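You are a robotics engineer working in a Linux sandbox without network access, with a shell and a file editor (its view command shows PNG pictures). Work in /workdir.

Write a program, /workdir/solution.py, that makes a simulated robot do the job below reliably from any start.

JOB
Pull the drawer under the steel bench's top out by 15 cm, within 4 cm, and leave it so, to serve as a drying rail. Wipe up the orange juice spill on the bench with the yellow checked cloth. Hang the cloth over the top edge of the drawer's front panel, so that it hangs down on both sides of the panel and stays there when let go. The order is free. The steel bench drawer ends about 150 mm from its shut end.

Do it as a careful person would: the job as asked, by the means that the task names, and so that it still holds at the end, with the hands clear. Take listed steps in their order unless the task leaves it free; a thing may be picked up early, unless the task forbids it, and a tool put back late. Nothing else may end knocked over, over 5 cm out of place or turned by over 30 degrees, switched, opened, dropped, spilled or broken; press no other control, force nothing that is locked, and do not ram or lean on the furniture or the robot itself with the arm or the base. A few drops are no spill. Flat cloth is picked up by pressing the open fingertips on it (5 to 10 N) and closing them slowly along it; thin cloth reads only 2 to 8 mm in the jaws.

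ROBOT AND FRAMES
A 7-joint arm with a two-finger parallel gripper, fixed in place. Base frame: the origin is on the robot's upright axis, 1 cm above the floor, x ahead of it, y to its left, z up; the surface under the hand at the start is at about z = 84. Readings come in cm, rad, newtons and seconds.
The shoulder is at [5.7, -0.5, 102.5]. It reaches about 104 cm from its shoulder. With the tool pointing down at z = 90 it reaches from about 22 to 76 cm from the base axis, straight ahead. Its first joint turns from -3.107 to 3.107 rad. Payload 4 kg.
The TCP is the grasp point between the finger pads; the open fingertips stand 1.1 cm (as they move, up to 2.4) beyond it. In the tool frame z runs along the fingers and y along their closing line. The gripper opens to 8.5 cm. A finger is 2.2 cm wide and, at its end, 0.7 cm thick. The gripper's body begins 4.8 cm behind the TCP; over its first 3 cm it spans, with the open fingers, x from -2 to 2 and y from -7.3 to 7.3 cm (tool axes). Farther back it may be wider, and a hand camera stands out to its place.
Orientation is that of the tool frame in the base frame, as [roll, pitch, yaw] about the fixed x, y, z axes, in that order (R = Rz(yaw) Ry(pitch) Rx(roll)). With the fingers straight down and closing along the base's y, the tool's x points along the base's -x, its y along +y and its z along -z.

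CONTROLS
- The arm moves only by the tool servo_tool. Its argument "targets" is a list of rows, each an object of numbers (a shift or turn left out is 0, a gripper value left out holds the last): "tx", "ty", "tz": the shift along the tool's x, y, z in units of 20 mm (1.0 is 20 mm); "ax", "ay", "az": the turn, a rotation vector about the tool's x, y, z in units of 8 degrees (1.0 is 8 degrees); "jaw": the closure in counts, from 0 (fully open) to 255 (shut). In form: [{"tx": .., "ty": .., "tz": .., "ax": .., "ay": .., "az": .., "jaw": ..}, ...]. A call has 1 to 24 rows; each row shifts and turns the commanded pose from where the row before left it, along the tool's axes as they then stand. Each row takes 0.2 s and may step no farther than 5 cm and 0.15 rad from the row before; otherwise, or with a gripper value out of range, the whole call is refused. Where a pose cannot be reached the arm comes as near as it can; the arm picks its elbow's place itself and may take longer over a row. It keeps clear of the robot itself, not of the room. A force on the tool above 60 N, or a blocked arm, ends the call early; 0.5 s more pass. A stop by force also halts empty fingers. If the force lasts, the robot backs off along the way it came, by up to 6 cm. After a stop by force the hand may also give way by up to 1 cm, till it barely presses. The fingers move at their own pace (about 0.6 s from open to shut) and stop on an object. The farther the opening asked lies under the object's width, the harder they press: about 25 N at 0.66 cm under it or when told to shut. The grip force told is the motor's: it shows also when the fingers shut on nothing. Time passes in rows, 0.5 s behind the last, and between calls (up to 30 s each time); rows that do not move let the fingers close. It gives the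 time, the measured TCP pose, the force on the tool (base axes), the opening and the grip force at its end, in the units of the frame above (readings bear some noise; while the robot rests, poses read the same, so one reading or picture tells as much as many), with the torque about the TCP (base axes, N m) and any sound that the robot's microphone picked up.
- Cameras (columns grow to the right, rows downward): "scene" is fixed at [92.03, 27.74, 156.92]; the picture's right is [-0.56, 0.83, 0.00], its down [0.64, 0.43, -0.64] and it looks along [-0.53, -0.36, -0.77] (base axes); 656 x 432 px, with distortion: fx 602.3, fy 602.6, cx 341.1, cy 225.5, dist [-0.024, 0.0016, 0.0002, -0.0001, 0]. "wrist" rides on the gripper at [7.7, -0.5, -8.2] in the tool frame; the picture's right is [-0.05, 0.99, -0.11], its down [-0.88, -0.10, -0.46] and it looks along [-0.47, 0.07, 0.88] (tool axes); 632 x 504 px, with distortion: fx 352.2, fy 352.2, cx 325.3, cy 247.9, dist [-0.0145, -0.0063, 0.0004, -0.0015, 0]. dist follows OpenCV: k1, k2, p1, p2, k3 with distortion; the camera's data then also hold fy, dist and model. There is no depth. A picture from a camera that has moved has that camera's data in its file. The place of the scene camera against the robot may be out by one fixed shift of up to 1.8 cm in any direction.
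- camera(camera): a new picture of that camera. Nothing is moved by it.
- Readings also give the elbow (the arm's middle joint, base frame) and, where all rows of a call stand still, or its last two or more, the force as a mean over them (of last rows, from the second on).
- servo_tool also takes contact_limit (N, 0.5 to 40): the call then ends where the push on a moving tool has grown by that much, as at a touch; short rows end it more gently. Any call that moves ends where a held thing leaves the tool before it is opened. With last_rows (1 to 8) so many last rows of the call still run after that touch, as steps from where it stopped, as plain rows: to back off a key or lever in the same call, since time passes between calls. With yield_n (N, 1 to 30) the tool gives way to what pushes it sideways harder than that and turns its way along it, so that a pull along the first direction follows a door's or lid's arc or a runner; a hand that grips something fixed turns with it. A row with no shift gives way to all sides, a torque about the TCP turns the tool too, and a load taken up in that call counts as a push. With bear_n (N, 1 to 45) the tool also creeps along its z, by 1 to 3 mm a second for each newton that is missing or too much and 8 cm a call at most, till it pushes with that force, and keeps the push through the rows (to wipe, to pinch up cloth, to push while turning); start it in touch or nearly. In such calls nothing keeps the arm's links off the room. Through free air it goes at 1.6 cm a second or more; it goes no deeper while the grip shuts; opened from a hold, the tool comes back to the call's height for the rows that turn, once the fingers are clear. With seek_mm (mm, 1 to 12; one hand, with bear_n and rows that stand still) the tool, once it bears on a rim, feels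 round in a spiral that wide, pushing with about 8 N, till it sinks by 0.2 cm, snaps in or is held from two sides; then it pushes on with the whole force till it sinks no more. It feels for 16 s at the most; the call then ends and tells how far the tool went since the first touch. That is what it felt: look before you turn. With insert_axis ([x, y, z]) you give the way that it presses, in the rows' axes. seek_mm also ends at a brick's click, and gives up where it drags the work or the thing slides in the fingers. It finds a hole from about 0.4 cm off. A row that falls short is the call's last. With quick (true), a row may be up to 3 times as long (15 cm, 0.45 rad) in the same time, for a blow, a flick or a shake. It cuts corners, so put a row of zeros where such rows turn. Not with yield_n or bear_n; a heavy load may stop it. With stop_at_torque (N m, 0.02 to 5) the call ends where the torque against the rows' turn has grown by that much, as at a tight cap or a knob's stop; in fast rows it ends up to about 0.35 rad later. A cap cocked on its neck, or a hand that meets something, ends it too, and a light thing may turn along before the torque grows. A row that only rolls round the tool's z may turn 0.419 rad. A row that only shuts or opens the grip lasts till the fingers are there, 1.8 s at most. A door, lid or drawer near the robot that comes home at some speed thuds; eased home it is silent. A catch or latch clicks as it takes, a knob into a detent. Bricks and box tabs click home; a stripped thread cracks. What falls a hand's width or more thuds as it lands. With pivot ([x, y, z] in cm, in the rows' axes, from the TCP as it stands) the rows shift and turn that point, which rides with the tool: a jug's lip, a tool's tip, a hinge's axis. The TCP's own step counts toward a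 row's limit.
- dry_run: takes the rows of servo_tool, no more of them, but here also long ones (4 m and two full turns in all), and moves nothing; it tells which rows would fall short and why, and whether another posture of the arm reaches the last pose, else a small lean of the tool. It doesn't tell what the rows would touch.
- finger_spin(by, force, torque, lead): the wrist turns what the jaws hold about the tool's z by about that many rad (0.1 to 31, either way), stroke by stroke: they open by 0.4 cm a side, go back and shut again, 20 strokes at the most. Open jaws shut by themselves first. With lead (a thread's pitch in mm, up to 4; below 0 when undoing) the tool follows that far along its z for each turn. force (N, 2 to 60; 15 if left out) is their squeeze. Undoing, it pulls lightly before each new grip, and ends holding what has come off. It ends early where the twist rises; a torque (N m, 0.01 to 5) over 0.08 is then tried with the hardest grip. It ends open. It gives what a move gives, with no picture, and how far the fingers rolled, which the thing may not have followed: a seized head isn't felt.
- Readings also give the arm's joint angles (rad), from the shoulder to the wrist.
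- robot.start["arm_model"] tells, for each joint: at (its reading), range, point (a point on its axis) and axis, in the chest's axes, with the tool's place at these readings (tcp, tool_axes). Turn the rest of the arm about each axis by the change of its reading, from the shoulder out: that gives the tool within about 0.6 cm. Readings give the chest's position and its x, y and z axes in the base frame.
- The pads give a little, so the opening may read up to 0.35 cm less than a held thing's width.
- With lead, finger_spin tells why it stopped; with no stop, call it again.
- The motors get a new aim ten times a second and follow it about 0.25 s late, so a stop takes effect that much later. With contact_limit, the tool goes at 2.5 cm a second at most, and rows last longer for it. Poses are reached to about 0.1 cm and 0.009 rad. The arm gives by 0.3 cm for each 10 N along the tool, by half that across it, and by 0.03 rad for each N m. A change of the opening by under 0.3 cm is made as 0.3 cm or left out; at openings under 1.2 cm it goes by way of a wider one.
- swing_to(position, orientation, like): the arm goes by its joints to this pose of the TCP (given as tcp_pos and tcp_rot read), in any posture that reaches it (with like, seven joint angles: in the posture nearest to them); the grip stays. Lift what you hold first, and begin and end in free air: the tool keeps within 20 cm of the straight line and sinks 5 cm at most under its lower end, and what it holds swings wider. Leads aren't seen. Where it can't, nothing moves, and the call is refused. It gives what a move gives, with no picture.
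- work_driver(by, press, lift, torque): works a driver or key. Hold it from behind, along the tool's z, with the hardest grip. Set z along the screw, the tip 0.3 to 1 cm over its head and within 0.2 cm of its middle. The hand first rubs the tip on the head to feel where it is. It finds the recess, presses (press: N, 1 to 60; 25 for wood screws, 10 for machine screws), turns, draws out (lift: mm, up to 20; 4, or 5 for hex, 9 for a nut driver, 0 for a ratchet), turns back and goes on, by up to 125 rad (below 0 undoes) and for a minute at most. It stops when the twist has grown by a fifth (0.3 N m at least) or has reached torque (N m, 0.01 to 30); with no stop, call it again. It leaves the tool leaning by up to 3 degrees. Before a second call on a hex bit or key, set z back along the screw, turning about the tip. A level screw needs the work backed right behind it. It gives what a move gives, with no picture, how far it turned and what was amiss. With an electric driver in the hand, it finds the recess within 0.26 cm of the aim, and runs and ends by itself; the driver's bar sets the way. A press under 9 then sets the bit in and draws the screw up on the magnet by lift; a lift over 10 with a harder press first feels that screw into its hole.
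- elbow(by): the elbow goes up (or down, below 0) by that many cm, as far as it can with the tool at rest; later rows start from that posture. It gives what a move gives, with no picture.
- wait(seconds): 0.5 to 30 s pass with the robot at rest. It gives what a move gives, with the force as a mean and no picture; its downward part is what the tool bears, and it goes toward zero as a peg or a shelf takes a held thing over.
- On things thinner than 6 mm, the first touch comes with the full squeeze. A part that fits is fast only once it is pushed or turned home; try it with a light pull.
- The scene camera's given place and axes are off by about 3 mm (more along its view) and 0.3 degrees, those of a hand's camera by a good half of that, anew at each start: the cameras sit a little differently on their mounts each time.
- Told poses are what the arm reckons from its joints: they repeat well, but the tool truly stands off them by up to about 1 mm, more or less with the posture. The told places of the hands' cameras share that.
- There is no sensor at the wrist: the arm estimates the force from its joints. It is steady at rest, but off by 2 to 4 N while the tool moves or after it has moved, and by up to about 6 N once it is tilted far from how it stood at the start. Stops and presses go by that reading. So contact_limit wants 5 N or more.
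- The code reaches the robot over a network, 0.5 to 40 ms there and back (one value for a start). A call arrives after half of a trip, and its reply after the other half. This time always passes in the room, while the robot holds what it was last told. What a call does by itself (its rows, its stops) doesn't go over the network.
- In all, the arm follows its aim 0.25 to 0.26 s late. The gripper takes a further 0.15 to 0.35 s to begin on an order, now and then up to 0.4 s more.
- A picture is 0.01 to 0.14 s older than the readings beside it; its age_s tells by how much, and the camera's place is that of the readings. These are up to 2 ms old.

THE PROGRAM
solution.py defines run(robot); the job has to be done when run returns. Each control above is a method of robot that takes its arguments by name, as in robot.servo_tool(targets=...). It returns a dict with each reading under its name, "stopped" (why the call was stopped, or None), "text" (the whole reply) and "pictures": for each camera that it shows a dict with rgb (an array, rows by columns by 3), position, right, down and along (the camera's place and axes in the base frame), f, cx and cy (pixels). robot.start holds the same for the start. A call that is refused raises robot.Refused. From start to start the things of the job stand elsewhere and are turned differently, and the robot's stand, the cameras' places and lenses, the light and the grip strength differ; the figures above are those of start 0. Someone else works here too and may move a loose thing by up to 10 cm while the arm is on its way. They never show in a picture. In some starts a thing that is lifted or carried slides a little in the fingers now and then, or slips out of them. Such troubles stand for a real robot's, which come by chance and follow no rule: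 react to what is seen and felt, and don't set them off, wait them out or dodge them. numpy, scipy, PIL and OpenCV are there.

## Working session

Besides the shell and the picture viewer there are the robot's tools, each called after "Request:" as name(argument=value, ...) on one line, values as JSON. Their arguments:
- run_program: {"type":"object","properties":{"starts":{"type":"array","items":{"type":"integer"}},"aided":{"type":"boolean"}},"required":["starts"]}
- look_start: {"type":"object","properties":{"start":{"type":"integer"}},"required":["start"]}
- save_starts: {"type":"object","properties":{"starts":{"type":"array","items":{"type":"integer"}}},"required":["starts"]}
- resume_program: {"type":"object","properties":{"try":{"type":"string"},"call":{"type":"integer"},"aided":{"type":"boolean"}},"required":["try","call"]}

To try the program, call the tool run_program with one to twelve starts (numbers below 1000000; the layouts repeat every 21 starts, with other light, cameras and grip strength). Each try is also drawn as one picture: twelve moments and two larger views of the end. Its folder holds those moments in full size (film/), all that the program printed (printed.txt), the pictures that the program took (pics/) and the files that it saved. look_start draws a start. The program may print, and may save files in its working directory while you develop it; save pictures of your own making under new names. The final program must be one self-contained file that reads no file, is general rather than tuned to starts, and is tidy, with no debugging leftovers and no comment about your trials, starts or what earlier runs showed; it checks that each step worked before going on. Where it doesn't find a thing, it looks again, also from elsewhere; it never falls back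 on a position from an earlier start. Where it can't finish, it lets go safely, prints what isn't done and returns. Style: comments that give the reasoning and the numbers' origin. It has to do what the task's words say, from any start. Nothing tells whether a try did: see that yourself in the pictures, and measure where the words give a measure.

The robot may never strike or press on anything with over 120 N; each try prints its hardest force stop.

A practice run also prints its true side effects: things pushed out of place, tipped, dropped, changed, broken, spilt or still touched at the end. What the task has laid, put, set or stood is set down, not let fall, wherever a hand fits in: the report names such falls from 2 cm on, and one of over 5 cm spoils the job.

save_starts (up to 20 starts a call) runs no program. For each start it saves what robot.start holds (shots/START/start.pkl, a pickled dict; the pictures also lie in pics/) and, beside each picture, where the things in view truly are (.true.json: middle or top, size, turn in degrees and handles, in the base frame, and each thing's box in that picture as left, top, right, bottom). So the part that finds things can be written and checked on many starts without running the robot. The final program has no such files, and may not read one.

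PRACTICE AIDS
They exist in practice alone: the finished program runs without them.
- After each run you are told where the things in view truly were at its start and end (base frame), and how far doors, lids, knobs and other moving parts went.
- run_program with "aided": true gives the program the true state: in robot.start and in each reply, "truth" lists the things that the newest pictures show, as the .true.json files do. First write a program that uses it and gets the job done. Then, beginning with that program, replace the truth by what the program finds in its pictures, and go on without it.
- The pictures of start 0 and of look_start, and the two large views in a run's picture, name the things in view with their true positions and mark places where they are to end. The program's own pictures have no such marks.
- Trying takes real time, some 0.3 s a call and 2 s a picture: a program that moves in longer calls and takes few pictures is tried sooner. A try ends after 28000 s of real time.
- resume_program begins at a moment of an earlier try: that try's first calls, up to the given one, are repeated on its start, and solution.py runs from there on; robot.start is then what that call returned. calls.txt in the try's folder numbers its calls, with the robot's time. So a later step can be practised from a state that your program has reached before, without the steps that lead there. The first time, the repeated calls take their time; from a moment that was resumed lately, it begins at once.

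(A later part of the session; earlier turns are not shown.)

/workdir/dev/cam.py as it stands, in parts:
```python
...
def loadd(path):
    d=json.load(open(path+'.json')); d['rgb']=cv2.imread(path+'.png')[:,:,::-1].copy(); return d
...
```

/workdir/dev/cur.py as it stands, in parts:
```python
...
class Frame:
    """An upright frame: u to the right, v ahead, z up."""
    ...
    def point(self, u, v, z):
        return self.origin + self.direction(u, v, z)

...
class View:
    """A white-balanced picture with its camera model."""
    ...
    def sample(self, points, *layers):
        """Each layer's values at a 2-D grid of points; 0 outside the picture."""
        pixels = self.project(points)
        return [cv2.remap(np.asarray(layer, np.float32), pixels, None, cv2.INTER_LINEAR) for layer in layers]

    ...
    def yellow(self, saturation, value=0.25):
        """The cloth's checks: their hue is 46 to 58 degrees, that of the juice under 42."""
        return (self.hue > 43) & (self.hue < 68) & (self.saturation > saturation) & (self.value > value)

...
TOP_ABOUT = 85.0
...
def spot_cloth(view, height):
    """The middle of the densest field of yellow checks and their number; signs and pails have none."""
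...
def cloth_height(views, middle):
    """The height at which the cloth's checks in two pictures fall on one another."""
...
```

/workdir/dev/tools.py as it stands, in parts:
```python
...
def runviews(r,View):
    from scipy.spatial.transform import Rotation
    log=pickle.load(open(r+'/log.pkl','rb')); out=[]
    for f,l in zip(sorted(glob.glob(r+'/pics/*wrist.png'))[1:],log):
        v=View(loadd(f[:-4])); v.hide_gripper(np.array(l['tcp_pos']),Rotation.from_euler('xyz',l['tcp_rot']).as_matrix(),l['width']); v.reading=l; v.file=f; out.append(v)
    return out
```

```bash
cd /workdir && cat src/20_survey.py src/30_drawer.py
```

```text
def spot_cloth(view, height):
    """The middle of the densest field of yellow checks and their number; signs and pails have none."""
    cell = 0.4
    x = np.arange(-110, 110, cell)
    grid = Frame([0, 0, height], [0, 1, 0]).point(x[None], x[:, None], 0)
    tint, = view.sample(grid, view.saturation * view.yellow(0.1))
    # The checks repeat every 3.5 cm.
    peaks = cv2.GaussianBlur(tint, (0, 0), 0.5 / cell) - cv2.GaussianBlur(tint, (0, 0), 1.5 / cell)
    _, _, stats, middles = cv2.connectedComponentsWithStats((peaks > 0.04).astype(np.uint8), connectivity=4)
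    area = stats[:, cv2.CC_STAT_AREA] * cell ** 2
    checks = middles[(area > 1.5) & (area < 9) & (stats[:, 2:4].max(1) * cell < 4.5)] * cell + x[0]
    if len(checks) == 0:
        return None, 0
    near = np.linalg.norm(checks[:, None] - checks, axis=2)
    checks = checks[(near < 5.5).sum(1) >= 4]
    if len(checks) == 0:
        return None, 0
    near = np.linalg.norm(checks[:, None] - checks, axis=2) < 24
    field = checks[near[near.sum(1).argmax()]]
    return np.r_[field.mean(0), height], len(field)


def cloth_height(views, middle):
    """The height at which the cloth's checks in two pictures fall on one another."""
    x = np.arange(-24, 24, 0.3)
    grid = Frame(middle, [0, 1, 0]).point(x[None], x[:, None], 0)
    tints = [view.saturation * view.yellow(0.1) for view in views]

    def match(rise):
        (a, free_a), (b, free_b) = (view.sample(grid + rise * UP, tint, view.free) for view, tint in zip(views, tints))
        both = free_a * free_b > 0.99
        return np.corrcoef(a[both], b[both])[0, 1] if min(a[both].sum(), b[both].sum()) > 0 else 0.0

    rise = max(np.arange(-5, 5.1, 0.5), key=match)
    rise = max(rise + np.arange(-0.4, 0.41, 0.1), key=match)
    return middle[2] + rise, match(rise)


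def headings(view, outward):
    """Directions away from the robot, square to the main families of long level lines in a picture."""
    lines = cv2.createLineSegmentDetector().detect((view.grey * 255).astype(np.uint8))[0]
    if lines is None:
        return []
    ends = lines.reshape(-1, 2, 2)
    columns, rows = np.clip(ends.mean(1), 0, np.array(view.free.shape[::-1]) - 1).astype(int).T
    weights = np.linalg.norm(ends[:, 0] - ends[:, 1], axis=1) ** 2 * view.bare[rows, columns]
    rays = np.dstack([(ends - view.centre) / view.focal, np.ones((len(ends), 2))]) @ view.axes
    normals = np.cross(rays[:, 0], rays[:, 1]) * [1, 1, 0]
    normals *= (np.sign(normals @ outward) / np.linalg.norm(normals, axis=1))[:, None]
    found = []
    while len(found) < 4 and weights.any():
        votes = weights * (normals @ normals.T > np.cos(np.radians(1.5)))
        found.append(unit(votes[votes.sum(1).argmax()] @ normals))
        weights = weights * (normals @ found[-1] < np.cos(np.radians(5)))
    return found


def line_strength(view, frame, span):
    """A function of (v, z) that tells, from 0 to 1, how clear an edge along u the picture shows there."""
    _, eye_v, eye_z = frame.local(view.position)
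    distance = np.hypot(eye_v, eye_z - GRIP_Z)
    # Every line along u is one bearing as seen from the camera.
    bearing = np.arctan2(-eye_v, eye_z - GRIP_Z) + np.arange(-0.75, 0.75, 0.002)
    grid = frame.point(np.arange(*span, 0.3)[None], eye_v + distance * np.sin(bearing)[:, None],
                       eye_z - distance * np.cos(bearing)[:, None])
    grey, bare = view.sample(grid, view.grey, view.bare)
    step = np.abs(cv2.blur(cv2.Sobel(np.log(grey + 0.1), -1, 0, 1) / 4, (17, 1)))
    usable = cv2.blur(bare, (19, 3)) > 0.99
    strength = (usable * step / (step + 0.06)).sum(1) / np.maximum(usable.sum(1), 0.5 * grid.shape[1])
    strength = ndimage.gaussian_filter1d(strength, 1.5)
    return lambda v, z: np.interp(np.arctan2(v - eye_v, eye_z - z), bearing, strength, 0, 0)


def fit_front(views, frame, span, slack, turn):
    """Fits the section of the bench's front to the pictures, within slack cm and turn degrees.
    Gives the frame, how far the drawer stands out, and the edges' mean strength."""
    ahead = np.arange(-slack, slack + 0.01, 0.1)[:, None]
    rise = np.arange(-1.0, 1.01, 0.1)[None]
    drawer_at = np.arange(-slack - 22, slack + 0.01, 0.1)[:, None]

    def fit(degrees):
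        angle = np.radians(degrees)
        turned = Frame(frame.origin, frame.direction(np.sin(angle), np.cos(angle), 0))
        whole = [line_strength(view, turned, (-45, 45)) for view in views]
        part = [line_strength(view, turned, span) for view in views]
        bench = sum(seen(v + ahead, z + rise) for seen in whole for v, z in BENCH_LINES)
        drawer = sum(seen(v + drawer_at, z + rise) for seen in part for v, z in DRAWER_LINES)
        # The drawer may stand out of the bench, but not into it.
        total = bench + np.maximum.accumulate(drawer)[-len(ahead):]
        row, column = np.unravel_index(total.argmax(), total.shape)
        out = ahead[row, 0] - drawer_at[drawer[:len(drawer) - len(ahead) + row + 1, column].argmax(), 0]
        strength = total.max() / len(views) / len(BENCH_LINES + DRAWER_LINES)
        return turned.shifted(0, ahead[row, 0], rise[0, column]), out, strength

    degrees = max(np.arange(-turn, turn + 0.1, 0.5), key=lambda d: fit(d)[2])
    return max((fit(degrees + d) for d in (-0.3, -0.15, 0, 0.15, 0.3)), key=lambda found: found[2])


def panel_middle(views, frame, out):
    """Where along the edge the drawer's bright panel stands against the dark under the bench,
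    and how clear its weaker end is."""
    cell = 0.2
    u = np.arange(-60, 60, cell)
    grid = frame.point(u[None], PANEL_FRONT - out, np.arange(PANEL_FOOT + 1, GRIP_Z - 2, cell)[:, None])
    rising = np.zeros(len(u))
    for view in views:
        grey, free = view.sample(grid, view.grey, view.free)
        step = ndimage.gaussian_filter1d(np.log(grey + 0.1), 1.5, axis=1, order=1) * (cv2.erode(free, disc(6)) > 0.99)
        rising += (step / (np.abs(step) + 0.03)).mean(0) / len(views)
    # The width may be off by a few percent.
    half, give = round(PANEL_WIDTH / 2 / cell), round(1.0 / cell)
    left, right = (ndimage.maximum_filter1d(sign * rising, 2 * give + 1) for sign in (1, -1))
    both = np.minimum(left[:-2 * half], right[2 * half:])
    first = int(np.clip(ndimage.gaussian_filter1d(both, 2).argmax(), 2 * give, len(both) - 2 * give - 1))
    near = np.arange(-2 * give, 2 * give + 1) + first
    return (u[near[rising[near].argmax()]] + u[near[rising[near + 2 * half].argmin()] + 2 * half]) / 2, both[first]


def find_cloth(arm):
    """A first, rough place of the cloth: from the start's pictures, else by looking round."""
    views = [View(picture) for picture in arm.robot.start["pictures"].values()]
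    for degrees in (None, 0, -50, 50, -100, 100):
        if degrees is not None:
            toward = Frame(np.r_[arm.model.shoulder[:2], TOP_ABOUT],
                           [np.cos(np.radians(degrees)), np.sin(np.radians(degrees)), 0])
            views = [arm.look_from(toward.point(0, 42, 45), toward.point(0, 47, 0), toward.v)]
        middle, checks = max((spot_cloth(view, TOP_ABOUT) for view in views), key=lambda found: found[1])
        # A quarter of its hundred checks is more than anything else shows.
        if checks >= 25:
            return middle
    raise Failed("the cloth was not found")


def guess_fronts(arm, middle, side):
    """Rough frames on the bench's front edge, the likeliest first, with the top's height from two pictures
    of the cloth. The second, which is also given, is from well to one side (1 right, -1 left), where the front shows."""
    toward = Frame(middle, middle - arm.model.shoulder)
    for _ in range(3):
        views = [arm.look_from(toward.point(0, -12, 42), toward.point(0, -8, 0), toward.v),
                 arm.look_from(toward.point(32 * side, -22, 36), toward.point(8 * side, -5, 0), side * toward.u)]
        height, match = cloth_height(views, middle)
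        # The pictures disagree if the cloth was moved between them.
        if match > 0.8:
            break
    else:
        raise Failed("the bench top's height could not be measured")
    closer, checks = spot_cloth(views[0], height)
    middle = np.r_[(closer if checks else middle)[:2], height - CLOTH_LOFT]
    fits = []
    for ahead in headings(views[1], toward.v):
        # The edge runs between the robot (15 cm from its shoulder) and the cloth (9 cm from its middle).
        slack = ((middle - arm.model.shoulder) @ ahead - 15 - 9) / 2
        if slack > 0:
            frame, _, strength = fit_front(views[1:], Frame(middle - (9 + slack) * ahead, ahead),
                                           sorted((5 * side, 45 * side)), slack, 0)
            fits.append((strength, Frame(np.r_[frame.origin[:2], middle[2]], frame.v)))
    return [frame for _, frame in sorted(fits, key=lambda fit: -fit[0])], views[1]


def front_views(arm, frame):
    """The bench's front from a slant above and from level, with the hand 25 cm off it."""
    yield arm.look_from(frame.point(-6, -36, 21), frame.point(-5, 0, GRIP_Z), frame.u)
    yield arm.look_from(frame.point(-6, -46, -2), frame.point(-5, 0, GRIP_Z), frame.u)


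def measure_front(arm, frame, overview):
    """The bench's frame and the drawer's travel from a rough frame near the drawer, if that is borne out."""
    slant = next(front_views(arm, frame))
    frame, out, strength = fit_front([overview, slant], frame, (-20, 20), 8, 2)
    along, clearness = panel_middle([slant], frame, out)
    print("fit", round(strength, 2), round(clearness, 2), end=" ")  #DEV
    # Real edges score about 0.5, chance ones half that. The hand goes below the top only when the front is known.
    if strength > 0.3:
        frame = frame.shifted(along, 0, 0)
        views = list(front_views(arm, frame))
        frame, out, strength = fit_front([overview] + views, frame, (-16, 16), 2, 1)
        along, clearness = panel_middle(views, frame, out)
        print(round(strength, 2), round(clearness, 2), end=" ")  #DEV
        if min(strength, clearness) > 0.35:
            return frame.shifted(along, 0, 0), out
    raise Failed("no drawer shows here")


def find_bench(arm, middle):
    """The bench's frame (origin on the top's front edge over the drawer's middle), and how far the drawer is out."""
    for side in (1, -1):
        guesses, overview = guess_fronts(arm, middle, side)
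        # The robot itself stands before the cloth, so the drawer is looked for beside it.
        for aside, frame in product((30, 45, 15), guesses[:2]):
            with suppress(Failed):
                return measure_front(arm, frame.shifted(side * aside, 0, 0), overview)
    raise Failed("the bench's drawer was not found")


def drawer_travel(arm, bench, about, slack):
    """How far the drawer stands out, within slack cm of about: where all of its long edges show at once."""
    out = np.arange(max(about - slack, 0), about + slack, 0.1)
    front = arm.look_from(bench.point(-4, -44, 6), bench.point(-4, -12, GRIP_Z), bench.u)
    above = arm.look_from(bench.point(-4, -22, 33), bench.point(-4, -4, GRIP_Z), bench.u)
    back_edge = [(PANEL_BACK, PANEL_TOP)]
    score = sum(np.log(0.02 + line_strength(view, bench, (-17, 17))(v - out, z))
                for view, lines in ((front, back_edge + DRAWER_LINES), (above, back_edge + DRAWER_LINES[:1]))
                for v, z in lines)
    return out[score.argmax()]


def slide_drawer(arm, bench, out, goal):
    """Takes the pull's folded lip between level fingers, one over and one under, and slides the drawer to goal."""
    rotation = tool_axes(bench.v, bench.u)

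    def before_lip(distance):
        return bench.point(-4, LIP_FRONT - out - distance, GRIP_Z)

    def holds_lip():
        return abs(arm.width - LIP_HEIGHT) < 0.8

    pulls = 0
    while abs(out - goal) > 1.8:
        pulls += 1
        if pulls > 4:
            raise Failed(f"the drawer stands {out:.0f} cm out")
        arm.set_jaws(LIP_HEIGHT + 3)
        arm.swing(before_lip(14), rotation)
        arm.move(before_lip(4), rotation)
        # The fingertips end 1.7 cm over the pull, 0.8 cm short of the bench's apron.
        if not arm.move(before_lip(0.7), rotation, step=0.5, contact_limit=8):
            arm.move(arm.position - 1.2 * bench.v)
        arm.set_jaws(0)
        if holds_lip():
            # Under the runners' drag of 10 to 20 N the arm and the pads give by about 1 cm.
            way = goal - out + np.sign(goal - out)
            # Eased in and out, so that the cutlery inside stays put.
            start, shares = arm.position, (1 - np.cos(np.linspace(0, np.pi, 25)[1:])) / 2
            arm.follow([(start - bench.v * way * share, None) for share in shares])
            out += (start - arm.position) @ bench.v - np.sign(way)
        # A lip that is still between the pads can't be far from where the hand took it.
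        slack = 2 if holds_lip() else 20
        arm.set_jaws(LIP_HEIGHT + 3)
        arm.move(arm.position - 6 * bench.v)
        arm.set_jaws(OPEN)
        out = drawer_travel(arm, bench, out, slack)
        print("out", round(out, 1))  #DEV
    return out
```

```bash
cd /workdir && cat src/40_top.py src/60_main.py; cat dev/hook.py dev/slip.py mk3.sh
```

```text
class Map:
    """A level grid over the bench and the drawer, onto which pictures are laid."""

    def __init__(self, bench, height):
        self.uv = np.dstack(np.meshgrid(np.arange(-75, 35, CELL), np.arange(-25, 50, CELL)))
        self.u, self.v = self.uv.transpose(2, 0, 1)
        self.grid = bench.point(self.u, self.v, height)

    def shows(self, view, mask=True):
        """The cells that are in sight and fall on the picture's mask."""
        shown, free = view.sample(self.grid, view.free * mask, view.free)
        return (shown > 0.5) & (free > 0.99)

    def box(self, low, high):
        return ((self.uv >= low) & (self.uv <= high)).all(2)


def morph(mask, operation, radius):
    return cv2.morphologyEx(mask.astype(np.uint8), operation, disc(round(radius / CELL))) > 0


def patches(mask):
    """A mask's connected parts, the largest first."""
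    _, labels, stats, _ = cv2.connectedComponentsWithStats(mask.astype(np.uint8))
    return (labels == label for label in 1 + np.argsort(-stats[1:, cv2.CC_STAT_AREA]))


def area(mask):
    return mask.sum() * CELL ** 2


def cloth_patch(checks):
    """The largest field of checks, with the pale stripes (1 cm wide) between them filled in."""
    return ndimage.binary_fill_holes(next(patches(morph(checks, cv2.MORPH_CLOSE, 1.2)), checks))


def find_spill(arm, bench):
    """The (u, v) of the spill's cells. It is looked for over the drawer, then to both sides."""
    top = Map(bench, 0)
    for u in (-4, -20, 8):
        views = [arm.look_from(bench.point(u + aside, back, 33), bench.point(u, 8, 0), bench.u)
                 for aside, back in ((0, -20), (-10, -8))]
        first, second = (top.shows(view, view.orange(0.22)) for view in views)
        # Mirror images move with the camera, so steel is what is grey in either picture.
        steel = np.any([top.shows(view, view.saturation < 0.2) for view in views], 0)
        for patch in patches(morph(first | second, cv2.MORPH_OPEN, 0.4) & (top.v > 0)):
            # One of the cloth's checks has 7 cm2.
            if area(patch) < 12:
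                break
            rim = morph(patch, cv2.MORPH_DILATE, 2) & ~morph(patch, cv2.MORPH_DILATE, 0.8)
            # The brown tray is of much the same hue. But a puddle has steel all round it, and it lies flat,
            # so that both pictures put it in one place.
            whole = not (rim[[0, -1]].any() or rim[:, [0, -1]].any())
            if whole and area(patch) < 250 and steel[rim].mean() > 0.6 and (first & second)[patch].mean() > 0.75:
                return top.uv[patch]
    raise Failed("the spill was not found")


def juice_left(view, bench, spill):
    """The (u, v) of the cells round the spill that still show juice, or that can't be seen."""
    top = Map(bench, 0)
    hidden = ~top.shows(view)
    # The held cloth is the colour that joins on to the fingers.
    coloured = morph(top.shows(view, view.orange(0.15) | view.yellow(0.15)) | hidden, cv2.MORPH_CLOSE, 1.2)
    seen = ~morph(ndimage.binary_propagation(hidden, mask=coloured), cv2.MORPH_DILATE, 1.5)
    # Drops are pushed ahead of the cloth, to the right and to the front.
    near = top.box(spill.min(0) - (3, 6), spill.max(0) + (9, 2.5))
    # A film of juice has more green than blue by 8 % of the steel's brightness. The red cup's mirror image
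    # has 4 % at most, and the damp trace of a wipe, which dries by itself, 2 %.
    green, blue = view.sample(top.grid, view.rgb[..., 1], view.rgb[..., 2])
    tint = cv2.GaussianBlur(green - blue, (0, 0), 0.8) / np.median(green[near])
    film = tint - np.median(tint[near]) > 0.055
    return top.uv[(film & near & seen) | (top.box(spill.min(0), spill.max(0)) & ~seen)]


def wipe_and_hang(arm, bench, out, home, undone):
    """Takes the cloth up again wherever it slips, and goes on with what is not yet done. It lay at home (u, v)."""
    spill = find_spill(arm, bench)
    about = home
    for _ in range(12):
        try:
            length = take_from_bench(arm, bench, about)
            if length is None:
                lay_out(arm, bench, *home)
                about = home
                continue
            if WIPE in undone and wipe_up(arm, bench, spill, length):
                undone.remove(WIPE)
            hang(arm, bench, out, length)
            if hangs(arm, bench, out):
                undone.remove(HANG)
                return
        except Slipped:
            print("SLIPPED at", bench.local(arm.position).round())  #DEV
            both(arm)  #DEV
            let_go(arm, bench)
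        undone.add(DRAWER)
        out = slide_drawer(arm, bench, clear_drawer(arm, bench, out, home), DRAWER_OUT)
        undone.remove(DRAWER)
        # One picture from between the two takes in all of the cloth's way over the bench.
        about = (home + spill.mean(0)) / 2
    raise Failed("the cloth could not be kept hold of")


def run(robot):
    arm = Arm(robot)
    undone = {DRAWER, WIPE, HANG}
    try:
        cloth = find_cloth(arm)
        bench, out = find_bench(arm, cloth)
        dev_frame(robot, bench)  #DEV
        print("home", bench.local(cloth))  #DEV
        out = slide_drawer(arm, bench, out, DRAWER_OUT)
        undone.remove(DRAWER)
        wipe_and_hang(arm, bench, out, bench.local(cloth)[:2], undone)
    except (Failed, robot.Refused) as reason:
        print(f"Gave up: {reason}.")
    print("Not done: " + "; ".join(sorted(undone)) if undone else "Done.")

import pickle
_log=[]
_look=Arm.look
def _l(self):
    v=_look(self); _log.append({k:x for k,x in self.reading.items() if k!='pictures'}); pickle.dump(_log,open('log.pkl','wb')); return v
Arm.look=_l
np.set_printoptions(precision=2,suppress=True,linewidth=200)
def both(arm):
    arm.look(); arm.robot.camera(camera='scene')
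    for t in arm.reading.get('truth',[]):
        if 'cloth' in t['name']: _log[-1]['cloth']=t
def dev_frame(robot,f):
    pickle.dump((f.origin,f.v),open('frame.pkl','wb'))

_carry=carry; _run=run; _n=[0,0]
def carry(arm,poses,step,**o):
    import sys
    f=sys._getframe(1).f_code.co_name
    _n[0]+=1
    if _n[1]>5 and _n[0]<50: _n[0]=(6 if len(poses)==2 else 7) if f=='hang' else 0
    if _n[0]==_n[1]:
        _n[0]=50; rows=arm.rows(poses,step); k=max(1,int(len(rows)*_n[2]))
        arm.servo(rows[:k],**o); arm.set_jaws(3); arm.robot.wait(seconds=.5)
        if 'bear_n' in o: arm.move(arm.position+5*UP)
        arm.set_jaws(0); print('\nRELEASE',_n,arm.width)
        if not arm.holds_cloth: raise Slipped('x')
    _carry(arm,poses,step,**o)
def run(robot):
    h=int(np.asarray(robot.start['pictures']['wrist']['rgb']).astype(int).sum())
    _n[1]=1+h%7; _n.append((.4,.7,1.)[h//7%3])
    _run(robot)
cat src/*.py dev/hook.py $1 | grep -v 'time_s.*#DEV' > solution.py
```

```bash
cd /workdir && cat src/50_cloth.py; ls runs/024_start0 runs/024_start0/pics; cat runs/024_start0/printed.txt runs/024_start0/calls.txt
```

```text
def tip_pose(tip, rotation):
    """The TCP's pose that puts the shut fingertips at a point."""
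    return tip - FINGERTIP * rotation[:, 2], rotation


def aloft(arm, bench, u, v, z):
    """A pose for the fingertips, with the tool as upright as the reach allows."""
    tip = bench.point(u, v, z)
    return tip_pose(tip, arm.model.leaning(tip, bench.u, least=0.3))


def carry(arm, poses, step, **options):
    """Moves with the cloth and makes sure that it is still held."""
    arrived = arm.follow(poses, step, **options)
    print(arm.width, arm.reading["stopped"] or "", end="")  #DEV
    if not arm.holds_cloth:
        raise Slipped("the cloth slipped out of the fingers")
    if not arrived:
        raise Failed(f"the arm was {arm.reading['stopped']}")


def pinch(arm, **options):
    """Gives the fingertips 1.2 s to come to bear, then closes them along the cloth, 1 cm at a step."""
    openings = np.arange(0, arm.width - 0.5)[::-1]
    arm.servo([{}] * 6 + [{"jaw": closure(opening)} for opening in openings] + [{}], **options)


def let_go(arm, bench):
    """Opens the jaws, draws the fingers back out of whatever they held, and rises over the top."""
    arm.set_jaws(HALF_OPEN)
    arm.move(arm.position - 10 * arm.rotation[:, 2])
    arm.move(arm.position + max(20 - bench.local(arm.position)[2], 0) * UP)
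    arm.set_jaws(OPEN)


def lay_out(arm, bench, u, v):
    """Draws the held cloth out over a free place of its own size, and lets go when it lies."""
    carry(arm, [aloft(arm, bench, u, v, LONGEST), aloft(arm, bench, u - 24, v - 2, LONGEST),
                aloft(arm, bench, u + 8, v - 2, 3), aloft(arm, bench, u + 14, v - 2, 2)], 2.5)
    let_go(arm, bench)


def locate_cloth(arm, bench, top, about):
    """The cloth's cells, from a picture taken right over it. It is looked for at about (u, v), then to both sides."""
    for aside in (0, -20, 20):
        place = about[0] + aside, max(about[1], 8)
        for _ in range(3):
            # Aimed 5 cm short, since the fingers hide that side of the picture.
            view = arm.look_from(bench.point(place[0] + 3, place[1] - 6, 42), bench.point(place[0] - 5, place[1], 0),
                                 bench.u)
            cloth = cloth_patch(top.shows(view, view.yellow(0.35)) & (top.v > -3))
            if area(cloth & (top.v > 3)) < 25:
                break
            place, aim = top.uv[cloth].mean(0), place
            if np.linalg.norm(place - aim) < 7:
                return cloth
    raise Failed("the cloth was not found on the bench")


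def choose_pinch(cells):
    """Where to pinch, the direction square to the jaws' way, and how far the cloth stretches from there."""
    # Held 2.5 cm inside the middle of its right edge, the cloth falls into pleats of even length.
    angle = np.radians((cv2.minAreaRect(cells.astype(np.float32))[2] + 45) % 90 - 45)
    axes = np.array([[np.cos(angle), np.sin(angle)], [-np.sin(angle), np.cos(angle)]])
    along, across = (cells @ axes.T).T
    middle = np.median(across[along > along.max() - 5])
    place = np.array([along[np.abs(across - middle) < 2].max() - 2.5, middle]) @ axes
    length = np.linalg.norm(cells - place, axis=1).max()
    # Both open fingertips have to bear on the top.
    if length > SHORTEST and place[1] > OPEN / 2:
        return place, axes[0], length
    # A heap unfolds only if few layers are held, so it is taken by its outermost tip. Its length is not known.
    rays = cells[cells[:, 1] > 3] - cells.mean(0)
    tip = rays[np.linalg.norm(rays, axis=1).argmax()]
    return cells.mean(0) + tip - 1.8 * unit(tip), unit(tip), None


def pinching_tool(model, position, direction):
    """A tool whose jaws close square to a direction. It leans only along it, so that both fingertips touch alike."""
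    outward = level(position - model.shoulder)
    direction = direction * np.copysign(1, direction @ outward)
    # A lean that is more than 60 degrees off the arm's line adds too little reach.
    if direction @ outward < 0.5 and not model.reaches(position, -UP, 0.6):
        direction = outward
    return model.leaning(position, direction, toward=direction)


def take_from_bench(arm, bench, about):
    """Pinches the cloth up where it lies. Gives how far it stretches from the fingers, if that could be seen."""
    top = Map(bench, CLOTH_LOFT)
    for _ in range(3):
        cloth = locate_cloth(arm, bench, top, about)
        cells = top.uv[cloth]
        about = cells.mean(0)
        place, direction, length = choose_pinch(cells)
        rotation = pinching_tool(arm.model, bench.point(*place, 2), bench.direction(*direction, 0))
        arm.swing(bench.point(*place, 14), rotation)
        arm.move(bench.point(*place, 5), rotation)
        # Someone may have moved the cloth meanwhile: a shift of 5 cm changes a quarter of the cells round the hand.
        view = arm.look()
        changed = cloth_patch(top.shows(view, view.yellow(0.35))) ^ cloth
        changed = changed[top.shows(view) & top.box(place - 11, place + 11) & (top.v > 0)].mean()
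        print("cloth", about.round(), round(area(cloth)), place.round(), length and round(length, 1), round(changed, 2))  #DEV
        if changed < 0.2:
            break
    if length is None:
        arm.set_jaws(HALF_OPEN + 1)
    arm.move(bench.point(*place, 1.9 if length else 2.8), rotation)
    pinch(arm, bear_n=7)
    # Crumbs lie along the cloth's far edge, some under it. With the hand rising toward that edge,
    # the cloth lifts off them instead of dragging them along. The bottles are 22 cm tall.
    way = (np.percentile(cells[:, 0], 30), np.percentile(cells[:, 1], 88)) - place
    carry(arm, [(bench.point(*(place + 0.38 * way), 13), rotation),
                tip_pose(bench.point(*(place + 0.9 * way), 24), rotation),
                aloft(arm, bench, *(place + way), (length or LONGEST) + 1.5)], 3.0)
    return length


def spot_on_drawer(arm, bench, out):
    """The (u, v, z) at which to pinch a cloth that lies on or in the drawer; None if it is on the bench or gone."""
    view = arm.look_from(bench.point(0, -out / 2, 40), bench.point(-8, -out / 2, PANEL_TOP), bench.u)

    def cloth_along(v, z):
        plane = Map(bench, z)
        cloth = cloth_patch(plane.shows(view, view.yellow(0.35, 0.12)))
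        strip = cloth & plane.box((-PANEL_WIDTH / 2, v - 1), (PANEL_WIDTH / 2, v + 1))
        # A pinch needs a width of 3 cm.
        return np.median(plane.u[strip]) if area(strip) > 2 * 3 else None

    if cloth_along(5, 0) is None:
        # Inside, the gripper needs 5 cm from the panel and 10 from its ends, and the tips stay over the cutlery.
        for v, z in ((PANEL_FRONT, PANEL_TOP), (PANEL_BACK + 5, CUTLERY_TOP), (PANEL_BACK + 9, CUTLERY_TOP)):
            u = cloth_along(v - out, z)
            if u is not None:
                return np.clip(u, 10 - PANEL_WIDTH / 2, PANEL_WIDTH / 2 - 10), v - out, z
    return None


def clear_drawer(arm, bench, out, home):
    """Lays a cloth that has fallen on or into the drawer back on the bench. Gives how far the drawer is out then."""
    rotation = tool_axes(-UP, bench.v)
    for _ in range(6):
        spot = spot_on_drawer(arm, bench, out)
        print("fallen", spot and np.round(spot))  #DEV
        if spot is None:
            break
        u, v, z = spot
        # The hand's camera stands out by 10 cm toward the bench, which it has to pass.
        if z < PANEL_TOP and v > -11.5:
            out = slide_drawer(arm, bench, out, DRAWER_OUT + 10)
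            continue
        arm.swing(bench.point(u, v, 16), rotation)
        arm.move(bench.point(u, v, PANEL_TOP + 6), rotation)
        arm.move(*tip_pose(bench.point(u, v, z), rotation), step=0.5, contact_limit=8)
        pinch(arm)
        try:
            carry(arm, [(bench.point(u, v, 16), rotation), aloft(arm, bench, u, -4, LONGEST)], 3.0)
            lay_out(arm, bench, *home)
        except Slipped:
            let_go(arm, bench)
    return out


def wipe(arm, bench, wet, length):
    """Presses the cloth down before the wet cells and leads it round behind them, so that it sweeps them all.
    Its tail hangs over the bench's edge meanwhile: that weight keeps the folds off the things behind the spill."""
    (left, near), (right, far) = wet.min(0), wet.max(0)
    rotation = arm.model.leaning(bench.point(right + 6, far, 3), bench.u, least=0.5)

    def on_top(u, v):
        # The leant fingertips' corners and two layers of cloth take 1.7 cm.
        return tip_pose(bench.point(u, max(v, 4), 2.0), rotation)

    # Coming down at 45 degrees from over the drawer, the hand leaves all of the cloth behind it.
    first = on_top(left - 1, near + 1)
    carry(arm, [aloft(arm, bench, left - 13, -3, length + 1.5), aloft(arm, bench, left - 11, -2, length - 14), first], 3.0)
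    sweep = [on_top(left, max(far - 2.5, near + 1)), on_top(left + 3, far + 0.5), on_top(right + 3, far + 1),
             on_top(right + 6, far - 2), on_top(right + 6, near)]
    carry(arm, [first] * 3 + sweep, 1.5, bear_n=7, insert_axis=(-UP @ rotation).tolist())
    carry(arm, [aloft(arm, bench, right + 7, near, 12), aloft(arm, bench, right + 5, near, length + 1.5)], 3.0)


def wipe_up(arm, bench, spill, length):
    """Wipes till no juice shows, five times at most. False if more than a few drops are left then."""
    wet = spill
    for _ in range(5):
        # The sweep takes in what was pushed aside, but goes no more than 1 cm farther back for it.
        wipe(arm, bench, np.minimum(np.vstack([spill, wet]), spill.max(0) + (4, 1)), length)
        # Seen from over the drawer, neither the cloth nor the lamp's glare hides the place.
        carry(arm, [aloft(arm, bench, spill[:, 0].min() - 7, -3.5, length + 1.5)], 3.0)
        wet = juice_left(arm.look(), bench, spill)
        print("left", round(len(wet) * CELL ** 2, 2))  #DEV
        if len(wet) * CELL ** 2 < 0.15:
            break
    return len(wet) * CELL ** 2 < 2


def hang(arm, bench, out, length):
    """Lowers the cloth's tail into the drawer, then leads the held end over the panel and down its front."""
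    # The way suits a cloth that stretches 33.5 cm from the fingers; of any more, half goes to each side.
    more = (length - 33.5) / 2

    def by_lip(v, z, tilt):
        rotation = tool_axes(bench.direction(0.35, np.sin(tilt), -np.cos(tilt)), bench.u)
        return tip_pose(bench.point(HANG_U, LIP_FRONT - out + v, PANEL_TOP + z), rotation)

    gap = (PANEL_BACK - out) / 2
    # The tail goes in near the bench, lest a corner stay outside the panel, and ends just over the cutlery.
    carry(arm, [aloft(arm, bench, HANG_U, gap + 2, length), aloft(arm, bench, HANG_U, gap, PANEL_TOP + 21 + 2 * more)], 2.5)
    both(arm)  #DEV
    # The fingers keep some 17 cm of cloth between them and the panel's back edge, so the tail stays in.
    carry(arm, [by_lip(4, 18 + more, 0.1), by_lip(-2 - more / 2, 14.5 + more, 0.3), by_lip(-6.5 - more, 8, 0.6),
                by_lip(-7 - more, 1, 0.9), by_lip(-5.5, -3.5 - more, 1.1), by_lip(-4, -6 - more, 1.2)], 2.0)
    both(arm)  #DEV
    # Half open, the upper finger stays clear of the pull.
    arm.set_jaws(HALF_OPEN)
    arm.follow([by_lip(-10, -6 - more, 1.2), by_lip(-16, 0, 1.2)])
    arm.set_jaws(OPEN)


def hangs(arm, bench, out):
    """Whether cloth shows 7 cm down on both faces of the panel, and none of it on the bench."""
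    u = np.arange(-PANEL_WIDTH / 2, PANEL_WIDTH / 2, CELL)[None]
    front = arm.look_from(bench.point(HANG_U, -out - 32, 4), bench.point(HANG_U - 3, -out, -9), bench.u)
    both(arm)  #DEV
    arm.swing(*aloft(arm, bench, HANG_U - 8, -out - 14, 22))
    both(arm)  #DEV
    behind = arm.look_from(bench.point(HANG_U - 9, 8, 30), bench.point(HANG_U - 5, -10, GRIP_Z), bench.u)
    widths = [CELL * view.sample(bench.point(u, v, z), cv2.morphologyEx(
        (view.yellow(0.35, 0.12) | view.orange(0.45)).astype(np.uint8), cv2.MORPH_CLOSE, disc(6)))[0].sum()
        for view, v, z in ((front, LIP_FRONT - out, PANEL_TOP - 7), (behind, PANEL_BACK - out, PANEL_TOP - 7),
                           (behind, 1.5, 0))]
    print("hangs", np.array(widths))  #DEV
    return min(widths[:2]) > 3 and widths[2] < 1
runs/024_start0:
calls.txt
film
film.png
log.pkl
pics
printed.txt
solution.py

runs/024_start0/pics:
000_scene.json
000_scene.png
000_wrist.json
000_wrist.png
003_wrist.json
003_wrist.png
005_wrist.json
005_wrist.png
008_wrist.json
008_wrist.png
010_wrist.json
010_wrist.png
013_wrist.json
013_wrist.png
015_wrist.json
015_wrist.png
Gave up: the bench top's height could not be measured.
Not done: hanging the cloth over the drawer's front; pulling the drawer out; wiping up the juice
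1 7.2 s swing_to
2 7.2 s camera
3 10.1 s swing_to
4 10.1 s camera
5 13.1 s swing_to
6 13.1 s camera
7 16.0 s swing_to
8 16.1 s camera
9 19.1 s swing_to
10 19.1 s camera
11 22.0 s swing_to
12 22.0 s camera
```

```bash
cd /workdir && cat dev/tools.py mont.py; python mont.py m1.png 2 0.8 runs/024_start0/pics/000_scene.png runs/024_start0/pics/000_wrist.png runs/024_start0/pics/003_wrist.png runs/024_start0/pics/005_wrist.png; ls runs | grep start0$
```

```text
import sys,json,glob; sys.path[:0]=['/workdir/dev','/workdir']
from cam import *
from lib0 import Bench,np
from mont import mont
def bench(i): return Bench(json.load(open(f'/workdir/shots/{i}/pics/000_scene.true.json')))
def ortho(c,b,z=6.6,ur=(-60,30),vr=(-20,50),res=.1,grid=True):
    U,V=np.meshgrid(np.arange(*ur,res),np.arange(vr[1],vr[0],-res))
    P=b.o+U[...,None]*b.u+V[...,None]*b.v+[0,0,z]
    px=c.proj(P).astype(np.float32)
    im=cv2.remap(np.ascontiguousarray(c.rgb[:,:,::-1]),px[...,0],px[...,1],cv2.INTER_LINEAR)
    if grid:
        for u in range(ur[0]//5*5,ur[1],5):
            for v in range(vr[0]//5*5,vr[1]+1,5):
                cv2.circle(im,(int((u-ur[0])/res),int((vr[1]-v)/res)),1 if (u%10 or v%10) else 2,(255,0,0) if u and v else (0,0,255),-1)
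    return im
def runviews(r,View):
    from scipy.spatial.transform import Rotation
    log=pickle.load(open(r+'/log.pkl','rb')); out=[]
    for f,l in zip(sorted(glob.glob(r+'/pics/*wrist.png'))[1:],log):
        v=View(loadd(f[:-4])); v.hide_gripper(np.array(l['tcp_pos']),Rotation.from_euler('xyz',l['tcp_rot']).as_matrix(),l['width']); v.reading=l; v.file=f; out.append(v)
    return out
import sys,cv2,numpy as np
def mont(files,out,cols=4,scale=0.6,labels=None):
    ims=[]
    for i,f in enumerate(files):
        im=cv2.imread(f) if isinstance(f,str) else f
        im=cv2.resize(im,None,fx=scale,fy=scale,interpolation=cv2.INTER_AREA)
        t=labels[i] if labels else (f[-28:] if isinstance(f,str) else str(i))
        cv2.putText(im,str(t),(3,14),0,0.45,(0,0,255),1)
        ims.append(im)
    h=max(i.shape[0] for i in ims);w=max(i.shape[1] for i in ims)
    rows=(len(ims)+cols-1)//cols
    M=np.zeros((rows*h,cols*w,3),np.uint8)
    for k,im in enumerate(ims):
        M[k//cols*h:k//cols*h+im.shape[0],k%cols*w:k%cols*w+im.shape[1]]=im
    cv2.imwrite(out,M)
if __name__=='__main__':
    mont(sys.argv[4:],sys.argv[1],int(sys.argv[2]),float(sys.argv[3]))
010_start0
019_start0
022_start0
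024_start0
```

View /workdir/m1.png

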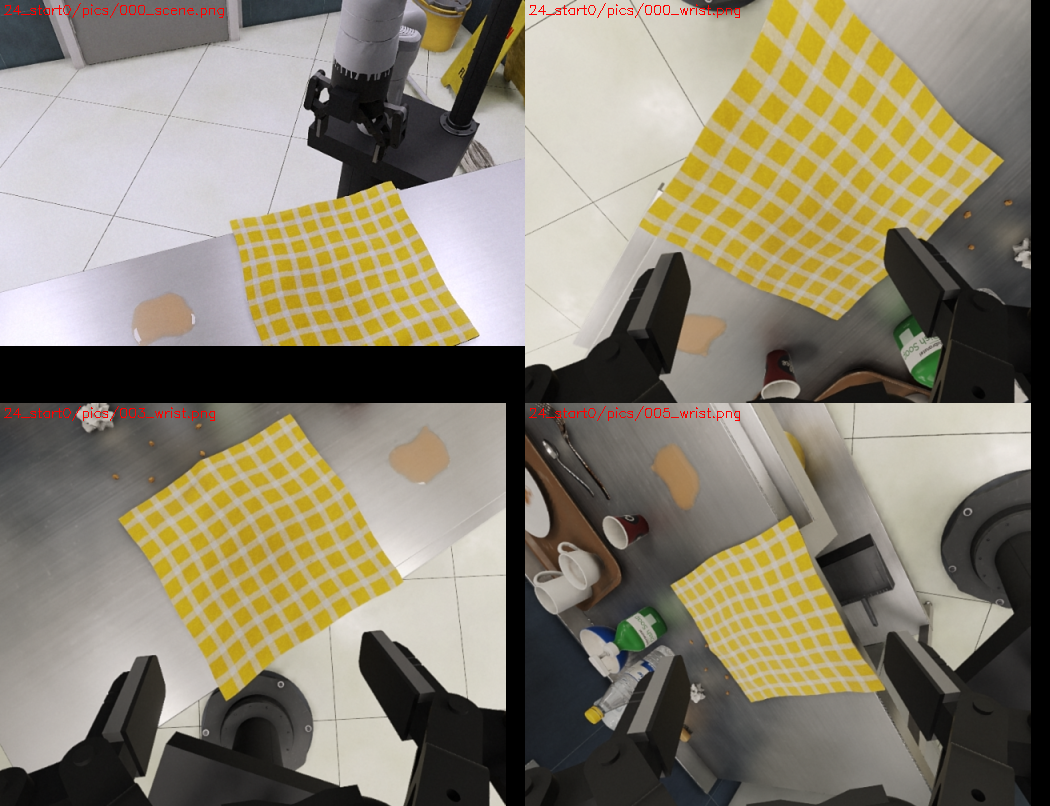

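```bash
cd /workdir && cat src/*.py > dev/cur.py && cat > dev/t_h.py <<'E'
from tools import *
import cur
from cur import *
for r in sys.argv[1:]:
    vs=runviews(r,View)
    sv=[View(loadd(r+'/pics/000_'+c)) for c in ('scene','wrist')]
    middle,n=max((spot_cloth(v,TOP_ABOUT) for v in sv),key=lambda f:f[1])
    h,m=cloth_height(vs[:2],middle)
    print(r,middle.round(1),n,round(h,2),round(m,3))
E
python dev/t_h.py runs/017_* runs/021_* runs/022_* runs/024_*
```

```text
runs/017_start43 [ 48.9 -30.9  85. ] 89 86.1 0.909
runs/017_start44 [57.4 17.2 85. ] 93 84.4 0.968
runs/017_start47 [42.1 48.3 85. ] 96 85.4 0.945
runs/017_start49 [59.2 -0.4 85. ] 88 86.0 0.921
runs/017_start51 [ 52.6 -17.3  85. ] 99 86.0 0.882
runs/017_start53 [59.5  8.2 85. ] 97 84.5 0.924
runs/017_start55 [59.9 10.9 85. ] 83 85.5 0.952
runs/017_start56 [57.6  9.2 85. ] 84 85.5 0.94
runs/017_start58 [ 53.5 -26.2  85. ] 86 85.1 0.941
runs/017_start59 [34.3 38.6 85. ] 98 85.1 0.951
runs/017_start60 [ 54.4 -24.7  85. ] 94 85.2 0.961
runs/017_start61 [38.5 44.7 85. ] 95 86.2 0.929
runs/021_start123 [ 53.4 -25.7  85. ] 90 85.4 0.945
runs/021_start127 [ 48.1 -35.4  85. ] 85 85.6 0.924
runs/021_start144 [ 56.3 -23.7  85. ] 90 85.1 0.955
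runs/021_start148 [ 48.5 -30.2  85. ] 94 86.0 0.876
runs/021_start169 [ 42.3 -31.4  85. ] 59 86.3 0.92
runs/021_start190 [ 47.9 -29.1  85. ] 96 86.0 0.934
runs/021_start63 [54.2 15.5 85. ] 95 84.5 0.935
runs/021_start66 [56.8 19.3 85. ] 90 85.4 0.964
runs/021_start67 [63.5  5.6 85. ] 75 86.1 0.942
runs/021_start69 [61.8  4.8 85. ] 89 84.6 0.95
runs/021_start71 [64.7 11.  85. ] 88 85.9 0.902
runs/021_start77 [61.4 11.  85. ] 97 85.4 0.93
runs/022_start0 [53.1 15.  85. ] 91 84.5 0.79
runs/022_start10 [ 53.  -30.3  85. ] 90 85.0 0.95
runs/022_start11 [58.3  7.6 85. ] 93 84.4 0.921
runs/022_start14 [61.2 11.  85. ] 95 85.3 0.962
runs/022_start15 [59.2  6.2 85. ] 91 85.3 0.966
runs/022_start2 [57.8 16.6 85. ] 96 84.5 0.965
runs/022_start23 [54.6 19.1 85. ] 90 84.6 0.927
runs/022_start30 [ 47.3 -20.7  85. ] 70 85.7 0.921
runs/022_start33 [40.1 18.1 85. ] 70 84.8 0.94
runs/022_start4 [63.4 12.9 85. ] 93 86.1 0.921
runs/024_start0 [53.1 15.  85. ] 91 84.5 0.794
runs/024_start10 [ 53.  -30.3  85. ] 90 85.0 0.949
runs/024_start11 [58.3  7.6 85. ] 93 84.4 0.919
runs/024_start15 [59.2  6.2 85. ] 91 85.3 0.966
runs/024_start16 [ 52.9 -26.6  85. ] 94 85.3 0.938
runs/024_start19 [37.5 48.1 85. ] 94 86.4 0.963
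runs/024_start2 [57.8 16.6 85. ] 96 84.5 0.965
runs/024_start23 [54.6 19.1 85. ] 90 84.6 0.928
```

```bash
cd /workdir && python - <<'E'
import re
p='src/20_survey.py'; s=open(p).read()
a=s.index('def cloth_height'); b=s.index('def headings')
s=s[:a]+'''def cloth_height(views, middle):
    """The height at which the cloth's checks in two pictures fall on one another, and how well they do."""
    x = np.arange(-24, 24, 0.3)
    frame = Frame(middle, views[1].position - views[0].position)
    tints = [view.saturation * view.yellow(0.1) for view in views]

    def match(guess):
        rise, aside = guess
        (a, free_a), (b, free_b) = (view.sample(frame.point(x[None] + shift, x[:, None], rise), tint, view.free)
                                    for view, tint, shift in zip(views, tints, (0, aside)))
        both = free_a * free_b > 0.99
        return np.corrcoef(a[both], b[both])[0, 1] if min(a[both].sum(), b[both].sum()) > 0 else 0.0

    # Height shifts the pictures along the line between their places. Across it, the camera's error
    # (2 mm and 0.2 degrees) may part them by some millimetres.
    rise, aside = max(product(np.arange(-5, 5.1, 0.5), (-0.4, 0, 0.4)), key=match)
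    best = max(product(rise + np.arange(-0.4, 0.41, 0.1), aside + np.array([-0.2, 0, 0.2])), key=match)
    print("[", np.round(best, 1), end="] ")  #DEV
    return middle[2] + best[0], match(best)


'''+s[b:]
open(p,'w').write(s)
E
cat src/*.py > dev/cur.py; time python dev/t_h.py runs/017_* runs/021_* runs/024_*
```

```text
[ [ 1.1 -0.2]] runs/017_start43 [ 48.9 -30.9  85. ] 89 86.1 0.944
[ [-0.6  0. ]] runs/017_start44 [57.4 17.2 85. ] 93 84.4 0.968
[ [0.4 0. ]] runs/017_start47 [42.1 48.3 85. ] 96 85.4 0.946
[ [0.9 0.2]] runs/017_start49 [59.2 -0.4 85. ] 88 85.9 0.958
[ [1.  0.4]] runs/017_start51 [ 52.6 -17.3  85. ] 99 86.0 0.966
[ [-0.6  0.2]] runs/017_start53 [59.5  8.2 85. ] 97 84.4 0.965
[ [ 0.5 -0.2]] runs/017_start55 [59.9 10.9 85. ] 83 85.5 0.955
[ [ 0.5 -0.2]] runs/017_start56 [57.6  9.2 85. ] 84 85.5 0.944
[ [0.1 0. ]] runs/017_start58 [ 53.5 -26.2  85. ] 86 85.1 0.944
[ [0.1 0. ]] runs/017_start59 [34.3 38.6 85. ] 98 85.1 0.956
[ [0.2 0. ]] runs/017_start60 [ 54.4 -24.7  85. ] 94 85.2 0.965
[ [ 1.2 -0.2]] runs/017_start61 [38.5 44.7 85. ] 95 86.2 0.962
[ [0.4 0.2]] runs/021_start123 [ 53.4 -25.7  85. ] 90 85.4 0.963
[ [0.6 0.2]] runs/021_start127 [ 48.1 -35.4  85. ] 85 85.6 0.961
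[ [0.1 0. ]] runs/021_start144 [ 56.3 -23.7  85. ] 90 85.1 0.959
[ [1.  0.4]] runs/021_start148 [ 48.5 -30.2  85. ] 94 86.0 0.966
[ [1.3 0. ]] runs/021_start169 [ 42.3 -31.4  85. ] 59 86.3 0.947
[ [1. 0.]] runs/021_start190 [ 47.9 -29.1  85. ] 96 86.0 0.948
[ [-0.5 -0.2]] runs/021_start63 [54.2 15.5 85. ] 95 84.5 0.956
[ [0.4 0.2]] runs/021_start66 [56.8 19.3 85. ] 90 85.4 0.969
[ [1.  0.2]] runs/021_start67 [63.5  5.6 85. ] 75 86.0 0.95
[ [-0.4 -0.2]] runs/021_start69 [61.8  4.8 85. ] 89 84.6 0.958
[ [0.9 0.4]] runs/021_start71 [64.7 11.  85. ] 88 85.9 0.953
[ [ 0.4 -0.2]] runs/021_start77 [61.4 11.  85. ] 97 85.4 0.931
[ [-0.5  0.6]] runs/024_start0 [53.1 15.  85. ] 91 84.5 0.97
[ [-0.   0.2]] runs/024_start10 [ 53.  -30.3  85. ] 90 85.0 0.964
[ [-0.6 -0.2]] runs/024_start11 [58.3  7.6 85. ] 93 84.4 0.954
[ [0.3 0. ]] runs/024_start15 [59.2  6.2 85. ] 91 85.3 0.967
[ [ 0.3 -0.2]] runs/024_start16 [ 52.9 -26.6  85. ] 94 85.3 0.945
[ [1.4 0.2]] runs/024_start19 [37.5 48.1 85. ] 94 86.4 0.967
[ [-0.5  0. ]] runs/024_start2 [57.8 16.6 85. ] 96 84.5 0.965
[ [-0.3 -0.2]] runs/024_start23 [54.6 19.1 85. ] 90 84.7 0.961
real	0m36.595s
user	0m35.923s
sys	0m1.160s
```

```bash
cd /workdir && for s in 19 16 10 15; do echo "== $s"; cat runs/024_start$s/printed.txt; done
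```

```text
== 19
fit 0.38 0.83 0.49 0.89 home [-33.04  17.18  -0.85]
out 14.9
cloth [-31.  15.] 1006 [-17.  15.] 33.7 0.03

RELEASE [50, 1, 1.0] 0.0
SLIPPED at [-31.  24.  21.]
fallen None
cloth [-37.  20.] 434 [-38.   5.] None 0.01
0.45 0.45 cloth [-33.  14.] 458 [-13.  13.] 38.1 0.02
7.07 SLIPPED at [-39.  20.  42.]
fallen None
cloth [-33.  14.] 458 [-13.  13.] 38.1 0.02
7.07 SLIPPED at [-39.  20.  42.]
fallen None
cloth [-33.  14.] 458 [-13.  13.] 38.3 0.02
0.45 0.45 0.4 0.45 0.45 left 19.2
0.45 0.4 0.45 0.45 left 0.0
0.45 0.4 hangs [ 5.47 15.57  0.  ]
Done.
== 16
fit 0.44 0.81 0.53 0.83 home [-31.43  13.2    0.45]
out 15.2
cloth [-31.  15.] 1004 [-17.  14.] 34.0 0.02
0.68 0.73 0.68 0.73 0.68 left 6.28
0.73 0.68 0.73 0.68 left 0.0

RELEASE [50, 6, 0.7] 0.0
SLIPPED at [-4. -6. 27.]
fallen [ -5.  -8. -17.]
out 25.1
fallen [ -5. -18. -17.]
1.84 1.81 fallen None
out 14.8
cloth [-20.  10.] 211 [-12.  11.] None 0.13
0.76 0.76 cloth [-35.  10.] 399 [-17.  10.] 36.0 0.13
4.0 SLIPPED at [-41.  16.  40.]
fallen None
cloth [-35.  11.] 409 [-18.  11.] 34.6 0.15
6.05 SLIPPED at [-41.  16.  38.]
fallen None
cloth [-35.  10.] 411 [-17.  11.] 35.4 0.12
5.05 SLIPPED at [-41.  16.  39.]
fallen None
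cloth [-35.  10.] 411 [-17.  11.] 35.4 0.13
6.89 SLIPPED at [-41.  16.  39.]
fallen None
cloth [-35.  10.] 411 [-17.  11.] 35.4 0.14
5.97 SLIPPED at [-41.  15.  39.]
fallen None
cloth [-35.  10.] 411 [-17.  11.] 35.4 0.14
4.13 SLIPPED at [-41.  16.  39.]
fallen None
cloth [-35.  10.] 411 [-18.  11.] 35.1 0.14
6.08 SLIPPED at [-41.  16.  39.]
fallen None
cloth [-35.  10.] 410 [-17.  11.] 35.2 0.14
5.99 SLIPPED at [-41.  16.  39.]
fallen None
cloth [-35.  10.] 410 [-17.  11.] 35.2 0.14
0.49 0.49 0.49 hangs [0. 0. 0.]
fallen None
short 6
Gave up: the cloth was not found on the bench.
Not done: hanging the cloth over the drawer's front
== 10
fit 0.41 0.77 0.47 0.87 home [-31.32  16.04   0.55]
out 14.7
cloth [-31.  15.] 1023 [-17.  15.] 33.8 0.02
0.72 0.72 0.72 0.72 0.72 left 0.0
0.72 
RELEASE [50, 7, 0.7] 0.0
SLIPPED at [ -4. -26.   1.]
fallen [ -6. -14.  -5.]
1.57 1.57 fallen None
cloth [-19.  12.] 271 [-28.  15.] None 0.04
0.61 0.61 cloth [-27.  16.] 371 [-12.  14.] 31.3 0.14
2.96 2.96 2.96 hangs [0. 0. 0.]
fallen None
cloth [-28.  16.] 362 [-16.  16.] 27.0 0.01
1.19 1.19 1.16 hangs [9.75 7.72 0.  ]
Done.
== 15
fit 0.43 0.79 0.51 0.88 home [-31.61  15.1   -0.05]
out 15.1
cloth [-31.  15.] 999 [-17.  14.] 33.9 0.03
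0.8 0.8 0.76 0.8 
RELEASE [50, 5, 1.0] 0.0
SLIPPED at [-13.  -4.  38.]
fallen [-13.  -8. -17.]
out 25.1
fallen [-13. -18. -17.]
0.96 0.96 fallen None
Gave up: the arm did not get where it was sent.
Not done: hanging the cloth over the drawer's front; pulling the drawer out; wiping up the juice
```

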